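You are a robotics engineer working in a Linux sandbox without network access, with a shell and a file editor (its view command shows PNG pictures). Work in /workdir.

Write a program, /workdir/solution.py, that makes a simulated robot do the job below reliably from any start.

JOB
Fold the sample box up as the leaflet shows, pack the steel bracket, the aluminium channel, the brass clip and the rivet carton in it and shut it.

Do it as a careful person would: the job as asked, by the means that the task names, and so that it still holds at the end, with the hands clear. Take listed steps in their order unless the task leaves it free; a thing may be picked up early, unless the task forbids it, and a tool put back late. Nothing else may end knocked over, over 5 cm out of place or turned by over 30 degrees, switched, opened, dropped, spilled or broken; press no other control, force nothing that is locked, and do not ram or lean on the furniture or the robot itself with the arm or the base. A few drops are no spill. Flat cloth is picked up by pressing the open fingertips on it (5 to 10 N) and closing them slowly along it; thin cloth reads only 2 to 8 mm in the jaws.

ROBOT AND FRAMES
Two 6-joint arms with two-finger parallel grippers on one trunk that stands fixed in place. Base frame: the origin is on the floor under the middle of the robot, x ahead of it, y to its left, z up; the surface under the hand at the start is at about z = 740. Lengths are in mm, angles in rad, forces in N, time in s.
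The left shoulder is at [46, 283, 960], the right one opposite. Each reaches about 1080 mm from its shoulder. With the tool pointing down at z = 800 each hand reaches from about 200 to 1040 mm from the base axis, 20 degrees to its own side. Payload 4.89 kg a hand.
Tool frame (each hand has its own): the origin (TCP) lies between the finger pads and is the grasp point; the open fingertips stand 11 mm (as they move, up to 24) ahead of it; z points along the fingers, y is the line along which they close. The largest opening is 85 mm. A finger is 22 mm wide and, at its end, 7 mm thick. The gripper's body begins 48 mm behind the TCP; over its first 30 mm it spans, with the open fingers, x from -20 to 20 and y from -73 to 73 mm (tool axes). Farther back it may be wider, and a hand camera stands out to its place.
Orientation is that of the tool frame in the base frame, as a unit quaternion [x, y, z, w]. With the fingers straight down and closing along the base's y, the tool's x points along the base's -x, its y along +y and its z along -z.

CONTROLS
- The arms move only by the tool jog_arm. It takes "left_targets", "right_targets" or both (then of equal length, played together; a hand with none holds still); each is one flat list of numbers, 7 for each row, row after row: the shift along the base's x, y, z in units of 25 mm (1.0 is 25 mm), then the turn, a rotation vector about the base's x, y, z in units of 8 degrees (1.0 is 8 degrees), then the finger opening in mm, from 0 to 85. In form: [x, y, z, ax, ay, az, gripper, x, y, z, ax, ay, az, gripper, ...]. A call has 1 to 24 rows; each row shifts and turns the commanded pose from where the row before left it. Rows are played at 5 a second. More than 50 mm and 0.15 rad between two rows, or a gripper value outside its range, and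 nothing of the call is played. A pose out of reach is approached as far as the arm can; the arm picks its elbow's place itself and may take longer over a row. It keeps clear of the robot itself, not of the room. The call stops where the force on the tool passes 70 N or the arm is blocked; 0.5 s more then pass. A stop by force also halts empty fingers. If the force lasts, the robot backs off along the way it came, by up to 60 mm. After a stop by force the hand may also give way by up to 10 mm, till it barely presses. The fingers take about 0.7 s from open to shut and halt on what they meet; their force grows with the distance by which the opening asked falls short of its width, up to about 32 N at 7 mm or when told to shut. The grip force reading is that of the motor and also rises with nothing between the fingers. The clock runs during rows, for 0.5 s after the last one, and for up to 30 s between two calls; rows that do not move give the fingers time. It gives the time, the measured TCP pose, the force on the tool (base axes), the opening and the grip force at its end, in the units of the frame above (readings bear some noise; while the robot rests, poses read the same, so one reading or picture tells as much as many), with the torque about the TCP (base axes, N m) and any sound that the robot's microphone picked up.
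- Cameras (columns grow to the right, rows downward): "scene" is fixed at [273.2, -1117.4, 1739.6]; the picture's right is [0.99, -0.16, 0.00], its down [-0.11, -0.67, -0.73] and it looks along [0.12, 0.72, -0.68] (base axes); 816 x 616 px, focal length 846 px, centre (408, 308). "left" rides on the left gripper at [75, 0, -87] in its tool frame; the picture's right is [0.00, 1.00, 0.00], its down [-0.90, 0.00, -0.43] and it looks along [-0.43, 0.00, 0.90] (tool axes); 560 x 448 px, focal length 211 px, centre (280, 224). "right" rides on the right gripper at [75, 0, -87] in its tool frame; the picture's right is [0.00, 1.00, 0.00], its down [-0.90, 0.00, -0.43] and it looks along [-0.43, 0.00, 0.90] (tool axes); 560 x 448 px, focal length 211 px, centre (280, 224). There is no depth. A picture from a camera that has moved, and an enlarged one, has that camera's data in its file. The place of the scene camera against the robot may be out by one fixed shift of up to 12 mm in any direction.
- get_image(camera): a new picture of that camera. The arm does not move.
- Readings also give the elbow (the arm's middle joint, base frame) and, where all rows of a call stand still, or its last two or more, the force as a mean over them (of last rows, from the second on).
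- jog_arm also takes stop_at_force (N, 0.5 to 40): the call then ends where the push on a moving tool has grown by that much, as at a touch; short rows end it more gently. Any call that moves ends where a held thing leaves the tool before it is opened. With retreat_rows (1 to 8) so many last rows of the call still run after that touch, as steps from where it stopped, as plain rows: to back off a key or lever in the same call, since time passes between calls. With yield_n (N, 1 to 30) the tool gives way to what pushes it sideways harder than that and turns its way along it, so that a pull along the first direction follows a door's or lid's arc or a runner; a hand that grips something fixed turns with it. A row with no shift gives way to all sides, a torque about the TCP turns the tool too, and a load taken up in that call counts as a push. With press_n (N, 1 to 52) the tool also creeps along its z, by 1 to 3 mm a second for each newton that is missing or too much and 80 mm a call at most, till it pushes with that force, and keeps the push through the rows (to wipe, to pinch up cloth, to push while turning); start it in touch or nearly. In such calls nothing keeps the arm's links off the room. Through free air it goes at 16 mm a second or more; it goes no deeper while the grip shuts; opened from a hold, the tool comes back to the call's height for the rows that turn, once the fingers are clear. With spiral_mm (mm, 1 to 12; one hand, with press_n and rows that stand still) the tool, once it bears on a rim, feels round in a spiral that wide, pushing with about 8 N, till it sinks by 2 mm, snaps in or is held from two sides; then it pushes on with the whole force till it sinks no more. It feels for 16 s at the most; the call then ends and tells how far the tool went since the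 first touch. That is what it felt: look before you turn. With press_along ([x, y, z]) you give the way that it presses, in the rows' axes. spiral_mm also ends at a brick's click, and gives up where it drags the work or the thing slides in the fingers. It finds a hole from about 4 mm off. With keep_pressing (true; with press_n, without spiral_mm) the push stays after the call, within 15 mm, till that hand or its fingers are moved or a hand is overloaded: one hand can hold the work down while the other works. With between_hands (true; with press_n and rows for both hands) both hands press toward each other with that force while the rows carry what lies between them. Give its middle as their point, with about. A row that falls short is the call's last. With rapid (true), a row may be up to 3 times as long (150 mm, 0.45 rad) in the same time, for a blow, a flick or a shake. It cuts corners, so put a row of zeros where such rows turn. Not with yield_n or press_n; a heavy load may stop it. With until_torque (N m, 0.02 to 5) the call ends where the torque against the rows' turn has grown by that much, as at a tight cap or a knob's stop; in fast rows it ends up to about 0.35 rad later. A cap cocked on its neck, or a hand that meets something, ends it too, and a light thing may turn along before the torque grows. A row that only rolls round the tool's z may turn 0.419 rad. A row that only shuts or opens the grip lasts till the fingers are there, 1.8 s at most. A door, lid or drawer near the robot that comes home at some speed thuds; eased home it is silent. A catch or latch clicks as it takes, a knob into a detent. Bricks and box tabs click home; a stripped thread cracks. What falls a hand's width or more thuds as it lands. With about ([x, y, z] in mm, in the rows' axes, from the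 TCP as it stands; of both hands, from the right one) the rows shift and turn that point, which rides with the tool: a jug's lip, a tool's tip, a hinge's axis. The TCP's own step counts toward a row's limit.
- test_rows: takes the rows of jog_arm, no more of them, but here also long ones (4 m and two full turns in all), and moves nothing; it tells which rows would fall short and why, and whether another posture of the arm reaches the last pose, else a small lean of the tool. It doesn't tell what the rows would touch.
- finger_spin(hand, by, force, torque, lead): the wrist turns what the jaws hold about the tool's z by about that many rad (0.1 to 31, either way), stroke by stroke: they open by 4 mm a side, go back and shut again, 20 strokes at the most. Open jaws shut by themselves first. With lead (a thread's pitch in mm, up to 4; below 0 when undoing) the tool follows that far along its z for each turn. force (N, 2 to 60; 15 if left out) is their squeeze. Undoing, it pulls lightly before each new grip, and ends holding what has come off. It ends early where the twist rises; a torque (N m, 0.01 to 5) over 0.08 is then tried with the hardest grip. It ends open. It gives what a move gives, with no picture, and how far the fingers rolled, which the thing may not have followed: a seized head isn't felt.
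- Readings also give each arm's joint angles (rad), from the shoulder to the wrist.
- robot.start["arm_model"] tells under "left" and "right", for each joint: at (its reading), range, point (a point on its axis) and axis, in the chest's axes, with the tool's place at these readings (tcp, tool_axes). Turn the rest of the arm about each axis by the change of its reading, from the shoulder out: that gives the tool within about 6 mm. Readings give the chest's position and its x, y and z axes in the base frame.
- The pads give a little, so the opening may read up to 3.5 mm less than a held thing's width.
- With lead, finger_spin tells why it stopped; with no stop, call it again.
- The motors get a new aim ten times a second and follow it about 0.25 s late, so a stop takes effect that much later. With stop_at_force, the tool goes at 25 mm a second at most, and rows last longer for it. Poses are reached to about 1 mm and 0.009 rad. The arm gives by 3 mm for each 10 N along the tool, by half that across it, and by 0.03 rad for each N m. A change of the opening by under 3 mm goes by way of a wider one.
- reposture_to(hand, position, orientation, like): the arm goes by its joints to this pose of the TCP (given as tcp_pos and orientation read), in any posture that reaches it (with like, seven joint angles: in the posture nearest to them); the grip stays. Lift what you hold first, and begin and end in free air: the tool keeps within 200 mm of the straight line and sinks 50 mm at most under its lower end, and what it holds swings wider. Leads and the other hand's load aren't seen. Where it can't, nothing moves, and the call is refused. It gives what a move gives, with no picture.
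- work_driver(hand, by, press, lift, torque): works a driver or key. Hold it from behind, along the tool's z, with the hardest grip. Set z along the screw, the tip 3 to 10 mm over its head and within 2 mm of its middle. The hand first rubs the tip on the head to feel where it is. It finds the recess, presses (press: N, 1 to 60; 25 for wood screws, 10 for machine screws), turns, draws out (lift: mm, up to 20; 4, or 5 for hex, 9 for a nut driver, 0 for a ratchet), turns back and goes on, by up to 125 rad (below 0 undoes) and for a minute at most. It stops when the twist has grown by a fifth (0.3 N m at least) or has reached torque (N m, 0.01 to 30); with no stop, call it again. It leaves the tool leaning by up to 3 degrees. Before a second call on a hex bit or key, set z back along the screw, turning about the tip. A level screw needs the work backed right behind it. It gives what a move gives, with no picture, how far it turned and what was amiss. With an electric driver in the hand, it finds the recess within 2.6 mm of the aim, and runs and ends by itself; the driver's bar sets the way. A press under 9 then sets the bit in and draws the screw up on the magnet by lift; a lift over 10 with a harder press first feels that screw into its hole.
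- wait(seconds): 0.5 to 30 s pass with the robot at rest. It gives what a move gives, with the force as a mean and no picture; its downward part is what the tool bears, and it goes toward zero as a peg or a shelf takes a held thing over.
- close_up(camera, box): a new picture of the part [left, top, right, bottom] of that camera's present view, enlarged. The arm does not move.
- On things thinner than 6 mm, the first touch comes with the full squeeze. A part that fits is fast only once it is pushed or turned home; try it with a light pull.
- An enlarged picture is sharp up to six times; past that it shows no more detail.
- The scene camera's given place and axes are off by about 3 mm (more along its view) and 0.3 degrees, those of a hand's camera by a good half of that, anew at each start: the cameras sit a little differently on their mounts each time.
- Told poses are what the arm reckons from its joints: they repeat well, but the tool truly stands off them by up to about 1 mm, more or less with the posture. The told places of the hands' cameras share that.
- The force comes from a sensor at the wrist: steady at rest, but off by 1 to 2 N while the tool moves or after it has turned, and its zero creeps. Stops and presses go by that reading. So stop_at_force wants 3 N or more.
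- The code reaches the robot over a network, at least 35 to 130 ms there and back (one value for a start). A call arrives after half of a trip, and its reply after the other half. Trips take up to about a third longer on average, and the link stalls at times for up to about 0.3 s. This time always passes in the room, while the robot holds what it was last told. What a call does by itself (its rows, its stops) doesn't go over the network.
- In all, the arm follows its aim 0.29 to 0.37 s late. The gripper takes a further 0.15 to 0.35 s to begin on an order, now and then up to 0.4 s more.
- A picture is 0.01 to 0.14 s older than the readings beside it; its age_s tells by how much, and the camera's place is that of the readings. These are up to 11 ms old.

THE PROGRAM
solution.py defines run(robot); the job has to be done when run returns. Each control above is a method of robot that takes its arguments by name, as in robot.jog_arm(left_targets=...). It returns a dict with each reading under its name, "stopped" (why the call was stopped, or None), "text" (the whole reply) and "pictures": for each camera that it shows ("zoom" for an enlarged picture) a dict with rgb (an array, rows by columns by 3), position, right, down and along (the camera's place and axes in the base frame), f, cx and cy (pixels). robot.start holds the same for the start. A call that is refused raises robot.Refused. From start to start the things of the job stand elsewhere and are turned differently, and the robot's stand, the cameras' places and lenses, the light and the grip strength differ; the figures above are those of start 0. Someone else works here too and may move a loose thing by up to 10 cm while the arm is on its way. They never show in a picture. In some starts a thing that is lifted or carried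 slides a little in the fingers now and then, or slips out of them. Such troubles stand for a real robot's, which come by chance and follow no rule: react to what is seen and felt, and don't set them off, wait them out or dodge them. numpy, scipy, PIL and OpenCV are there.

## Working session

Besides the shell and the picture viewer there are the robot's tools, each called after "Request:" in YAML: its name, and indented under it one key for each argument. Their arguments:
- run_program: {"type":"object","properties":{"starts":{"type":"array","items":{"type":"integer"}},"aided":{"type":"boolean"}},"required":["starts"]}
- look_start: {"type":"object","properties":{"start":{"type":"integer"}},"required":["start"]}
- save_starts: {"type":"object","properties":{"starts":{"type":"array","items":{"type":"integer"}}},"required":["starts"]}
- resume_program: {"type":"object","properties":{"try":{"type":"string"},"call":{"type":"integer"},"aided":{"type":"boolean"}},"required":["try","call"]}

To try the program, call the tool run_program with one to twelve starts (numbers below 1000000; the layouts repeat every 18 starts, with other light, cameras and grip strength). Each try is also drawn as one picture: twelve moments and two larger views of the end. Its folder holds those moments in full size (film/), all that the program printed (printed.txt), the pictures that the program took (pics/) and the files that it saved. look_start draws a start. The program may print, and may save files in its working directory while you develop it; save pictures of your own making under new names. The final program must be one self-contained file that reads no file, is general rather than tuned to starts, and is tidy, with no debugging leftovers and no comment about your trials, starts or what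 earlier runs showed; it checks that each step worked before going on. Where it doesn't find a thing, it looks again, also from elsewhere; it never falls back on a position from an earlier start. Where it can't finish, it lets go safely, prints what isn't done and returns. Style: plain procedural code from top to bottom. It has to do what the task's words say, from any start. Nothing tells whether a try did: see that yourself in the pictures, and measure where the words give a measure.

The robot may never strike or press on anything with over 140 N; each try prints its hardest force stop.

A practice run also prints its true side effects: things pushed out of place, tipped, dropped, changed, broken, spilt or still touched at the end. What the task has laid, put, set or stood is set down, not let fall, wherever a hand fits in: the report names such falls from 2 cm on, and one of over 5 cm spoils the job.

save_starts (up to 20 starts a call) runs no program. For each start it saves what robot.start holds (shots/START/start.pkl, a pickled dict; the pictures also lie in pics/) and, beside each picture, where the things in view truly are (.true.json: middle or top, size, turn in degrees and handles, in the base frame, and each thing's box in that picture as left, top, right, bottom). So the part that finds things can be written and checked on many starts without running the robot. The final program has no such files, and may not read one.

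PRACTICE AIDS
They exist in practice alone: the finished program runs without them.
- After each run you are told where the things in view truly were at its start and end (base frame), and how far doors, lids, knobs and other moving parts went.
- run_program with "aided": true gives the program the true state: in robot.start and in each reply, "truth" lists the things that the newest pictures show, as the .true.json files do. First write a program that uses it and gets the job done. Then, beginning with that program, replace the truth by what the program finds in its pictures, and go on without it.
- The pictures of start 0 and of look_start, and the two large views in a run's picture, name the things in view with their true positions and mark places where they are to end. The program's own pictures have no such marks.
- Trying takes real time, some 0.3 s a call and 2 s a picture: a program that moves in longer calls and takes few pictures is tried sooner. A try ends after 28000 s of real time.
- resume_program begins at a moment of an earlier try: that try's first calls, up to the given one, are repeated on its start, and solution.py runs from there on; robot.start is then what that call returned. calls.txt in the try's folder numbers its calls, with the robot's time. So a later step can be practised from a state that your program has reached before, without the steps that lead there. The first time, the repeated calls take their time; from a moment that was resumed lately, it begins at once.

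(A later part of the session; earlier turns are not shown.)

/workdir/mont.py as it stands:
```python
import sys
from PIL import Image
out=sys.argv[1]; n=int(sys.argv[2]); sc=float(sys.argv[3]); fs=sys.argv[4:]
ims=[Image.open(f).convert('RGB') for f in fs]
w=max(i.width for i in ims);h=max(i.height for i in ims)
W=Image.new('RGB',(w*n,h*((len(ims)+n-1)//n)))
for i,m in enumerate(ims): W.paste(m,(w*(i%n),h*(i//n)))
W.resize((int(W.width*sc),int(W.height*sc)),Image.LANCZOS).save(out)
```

View /workdir/inside_all.png

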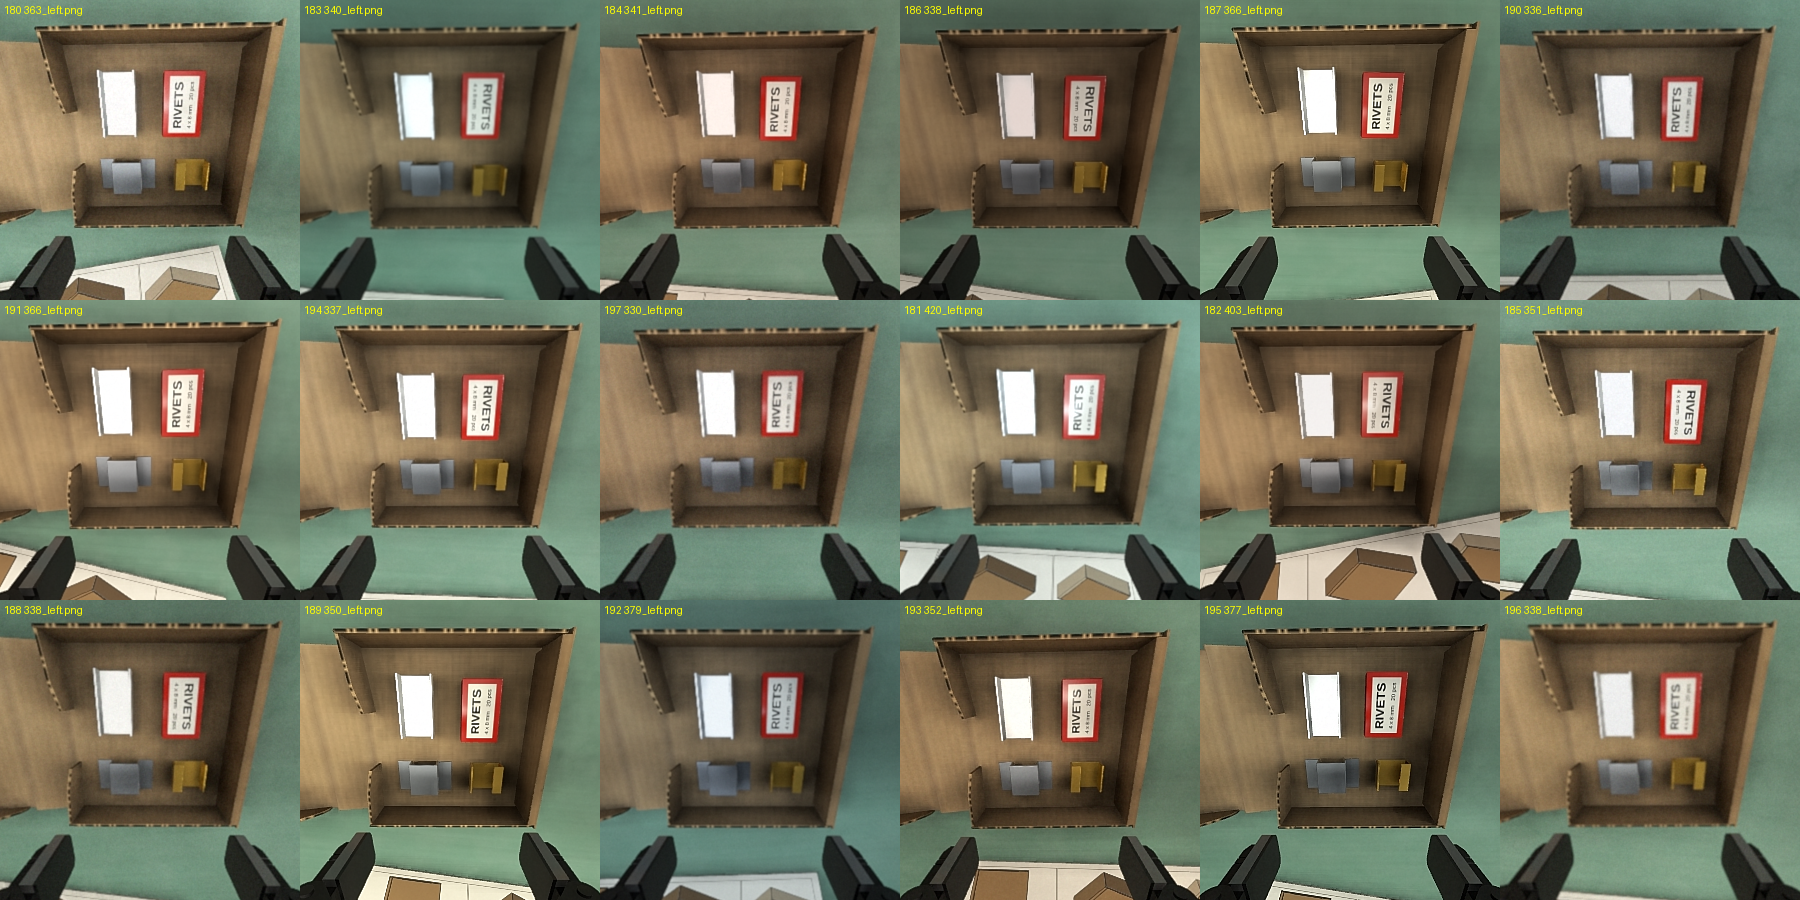

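View /workdir/runs/073_start185/film.png

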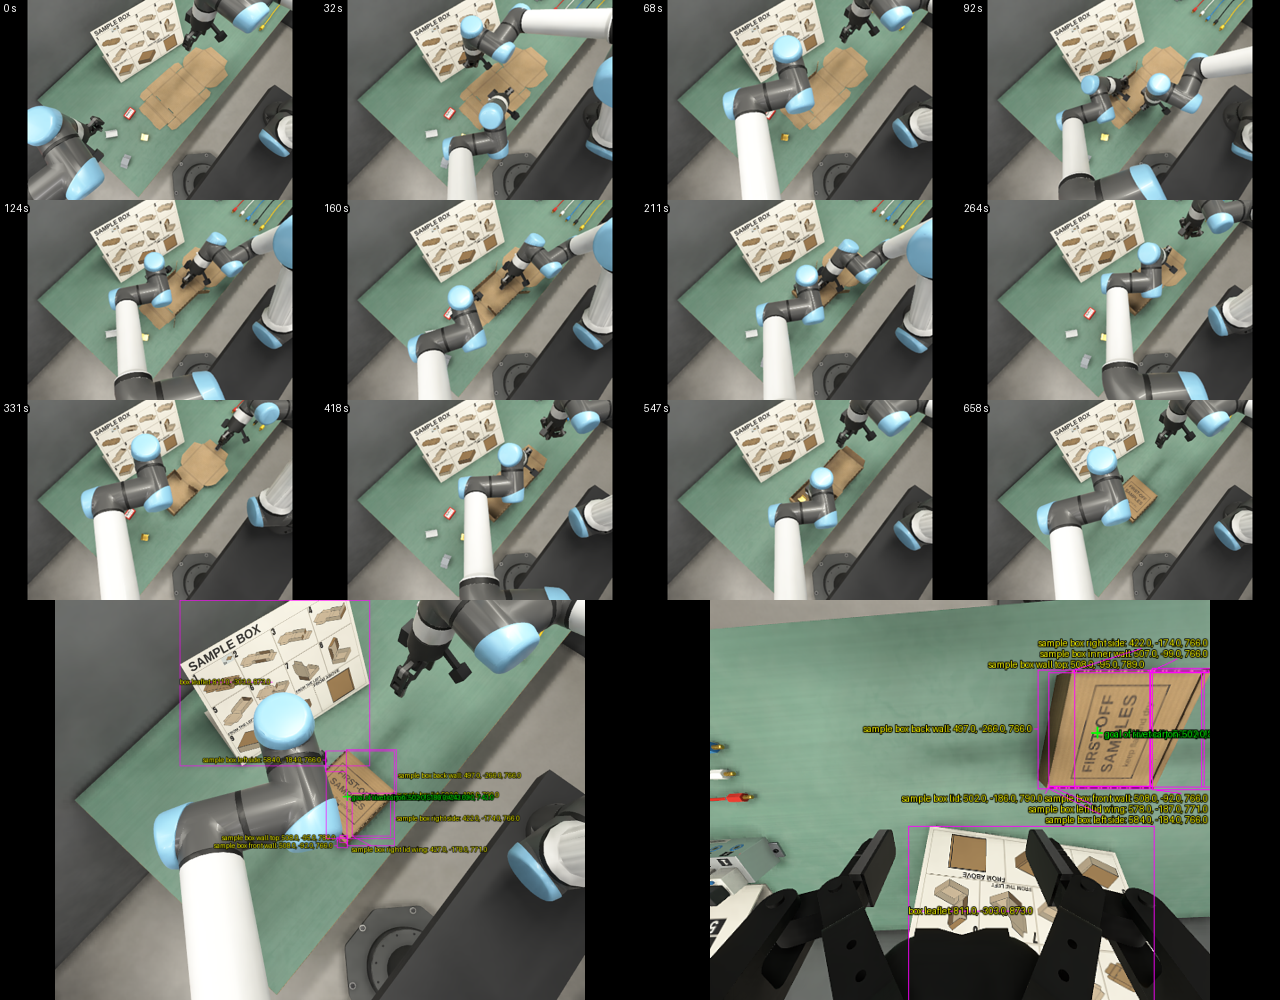

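```bash
cd /workdir && for r in runs/072_start191 runs/072_start180 runs/072_start187 runs/073_start185; do echo $r; tail -100 $r/calls.txt | awk '{printf "%s", ($4=="jog_arm"?"j":($4=="get_image"?"I":"w"))}'; echo; ls $r/pics | grep png | sort -n | tail -30 | tr '\n' ' '; echo; done
```

```text
runs/072_start191
IIjIjIjIjjjjjjjjjIjIjIjjjjjjjjjIjIjIjjjjjjIIjIjIjjjjjjjjjIjIjIjjjjjjjjjIjIjIIjjjjjjjjjjjjjjjIjjjwjII
253_right.png 272_left.png 273_right.png 275_left.png 276_right.png 288_left.png 289_right.png 291_left.png 293_left.png 295_left.png 306_left.png 308_left.png 310_left.png 321_left.png 323_left.png 325_left.png 333_left.png 334_right.png 336_left.png 338_left.png 349_left.png 351_left.png 353_left.png 364_left.png 366_left.png 368_left.png 369_right.png 386_left.png 393_left.png 394_right.png 
runs/072_start180
wjjjIIjIjIjjjjIIjIjIjjjjjjjjjIjIjIjjjjjjjjjIjIjIjjjjjjjjjIjIjIjjjjjjjjjIjIjIIjjjjjjjjjjjjjjjIjjjwjII
254_left.png 255_right.png 273_left.png 274_right.png 276_left.png 277_right.png 289_left.png 290_right.png 292_left.png 294_left.png 300_left.png 301_right.png 303_left.png 305_left.png 316_left.png 318_left.png 320_left.png 331_left.png 333_left.png 335_left.png 346_left.png 348_left.png 350_left.png 361_left.png 363_left.png 365_left.png 366_right.png 383_left.png 390_left.png 391_right.png 
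runs/072_start187
jIIjIjIjjjjjjjjjIjIjIjjjjjjjIIjIjIjjjjjjjjjIjIjIjjjjjjjjjIjIjIjjjjjjjjjIjIjIIjjjjjjjjjjjjjjjIjjjwjII
254_left.png 255_right.png 273_left.png 274_right.png 277_left.png 278_right.png 289_left.png 290_right.png 293_left.png 295_left.png 305_left.png 308_left.png 310_left.png 318_left.png 319_right.png 321_left.png 324_left.png 334_left.png 336_left.png 339_left.png 349_left.png 351_left.png 354_left.png 364_left.png 366_left.png 368_left.png 369_right.png 386_left.png 393_left.png 394_right.png 
runs/073_start185
jIIjIjIjjjjjjjjjIjIjIjjjjjjjjjIjIjIjjjjjjjjjIjIjIjjjjjjjIIjIjIjjjjjjjjjIjIjIIjjjjjjjjjjjjjjjIjjjwjII
239_left.png 240_right.png 257_left.png 258_right.png 261_left.png 262_right.png 273_left.png 274_right.png 277_left.png 279_left.png 290_left.png 292_left.png 294_left.png 305_left.png 307_left.png 309_left.png 320_left.png 322_left.png 324_left.png 333_left.png 334_right.png 336_left.png 338_left.png 349_left.png 351_left.png 353_left.png 354_right.png 371_left.png 378_left.png 379_right.png 
```

```bash
cd /workdir && python3 mont.py lost.png 3 0.8 runs/072_start191/pics/{325,333,336}_left.png runs/072_start180/pics/{292,294,303}_left.png runs/072_start187/pics/{308,318,321}_left.png runs/073_start185/pics/{322,333,336}_left.png; tail -68 runs/072_start191/calls.txt | head -13 | tr '\n' ';'; echo; tail -81 runs/072_start187/calls.txt | head -12| tr '\n' ';'; echo; tail -53 runs/073_start185/calls.txt | head -26| tr '\n' ';'
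```

```text
279 535.6 s jog_arm;280 535.7 s get_image;281 539.9 s jog_arm;282 539.9 s get_image;283 542.2 s jog_arm;284 545.0 s jog_arm;285 547.3 s jog_arm;286 548.9 s jog_arm;287 549.6 s jog_arm;288 553.0 s jog_arm;289 553.1 s get_image;290 553.3 s get_image;291 556.9 s jog_arm;
266 520.3 s jog_arm;267 520.4 s get_image;268 522.8 s jog_arm;269 525.6 s jog_arm;270 528.2 s jog_arm;271 529.8 s jog_arm;272 532.2 s jog_arm;273 535.0 s jog_arm;274 538.0 s jog_arm;275 538.1 s get_image;276 538.3 s get_image;277 542.0 s jog_arm;
281 533.8 s jog_arm;282 533.9 s get_image;283 536.2 s jog_arm;284 538.9 s jog_arm;285 541.2 s jog_arm;286 542.8 s jog_arm;287 545.0 s jog_arm;288 547.3 s jog_arm;289 549.9 s jog_arm;290 549.9 s get_image;291 550.1 s get_image;292 554.1 s jog_arm;293 554.2 s get_image;294 558.5 s jog_arm;295 558.5 s get_image;296 560.8 s jog_arm;297 563.5 s jog_arm;298 565.8 s jog_arm;299 567.3 s jog_arm;300 570.2 s jog_arm;301 571.5 s jog_arm;302 573.3 s jog_arm;303 576.4 s jog_arm;304 578.7 s jog_arm;305 578.8 s get_image;306 581.6 s jog_arm;
```

View /workdir/lost.png

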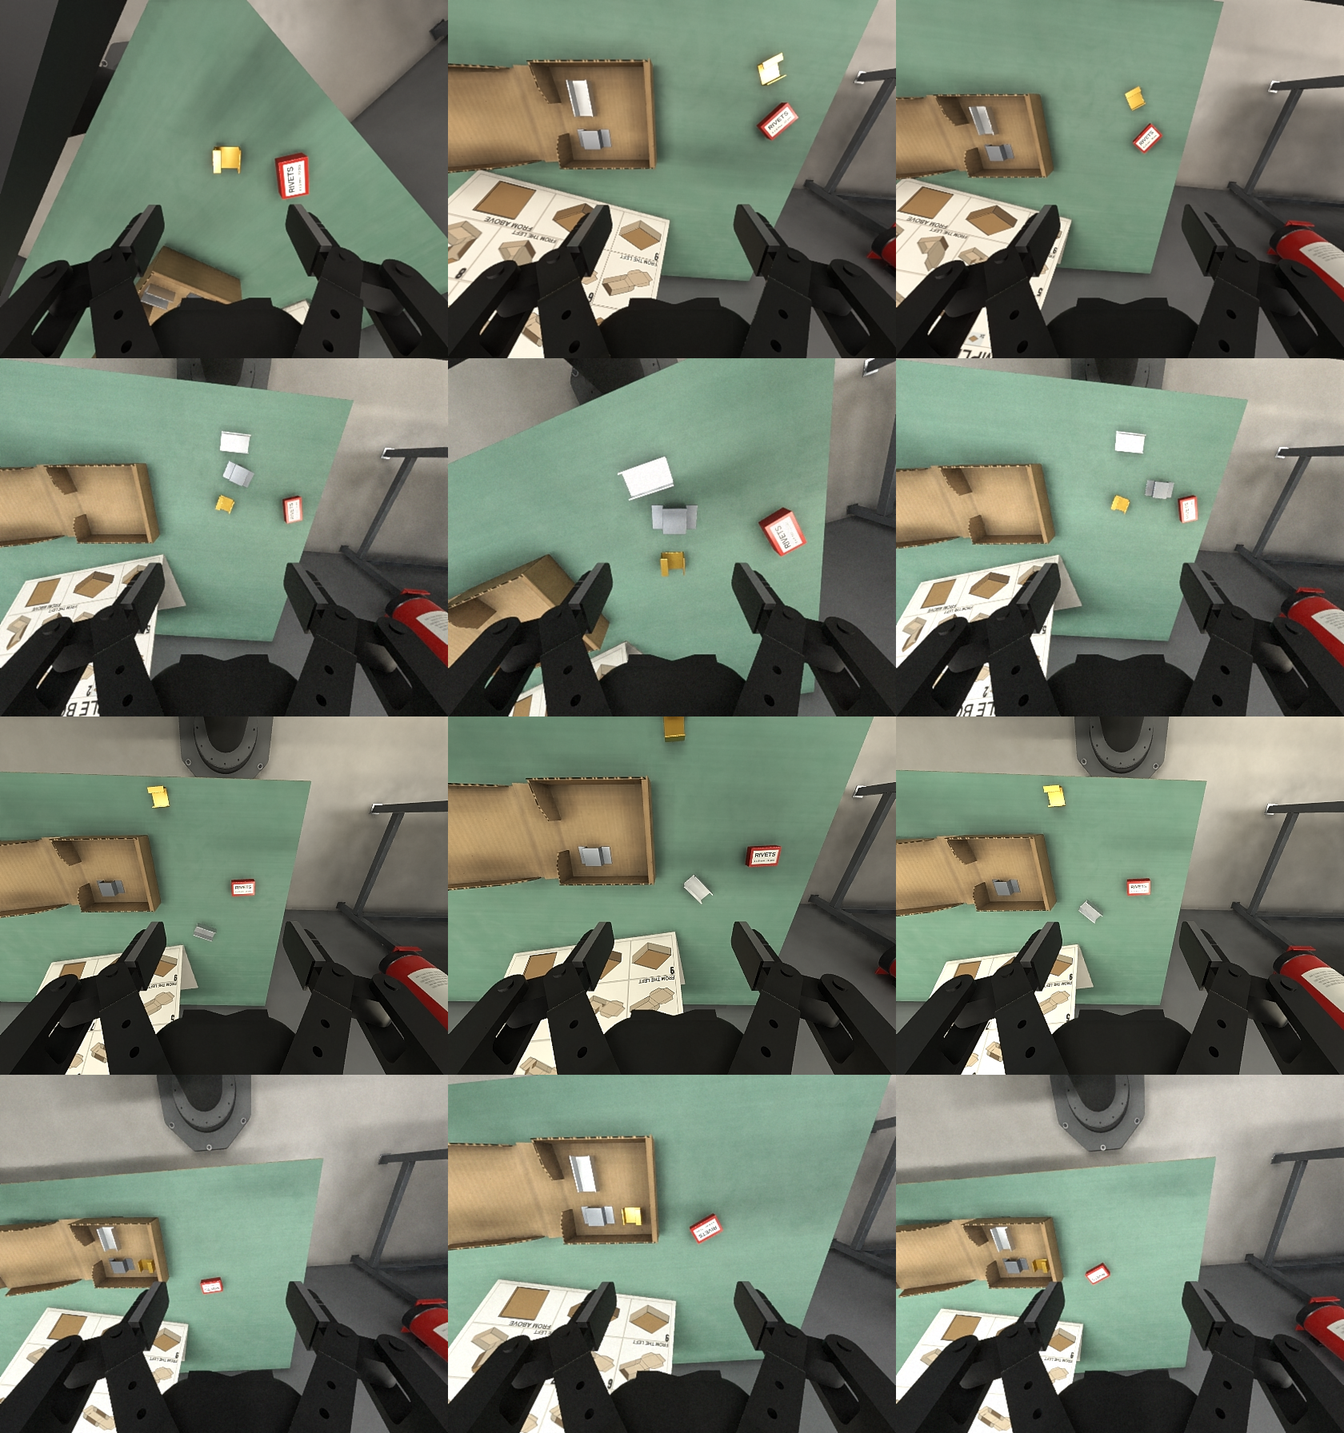

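```bash
cd /workdir && cmp solution.py runs/073_start196/solution.py && cmp solution.py runs/072_start180/solution.py && echo same-as-tried; grep -n -E "open\(|np\.load|imread|imwrite|pickle|truth|sys\.path|import dev" solution.py; python3 -m py_compile solution.py && echo compiles
```

```text
same-as-tried
compiles
```

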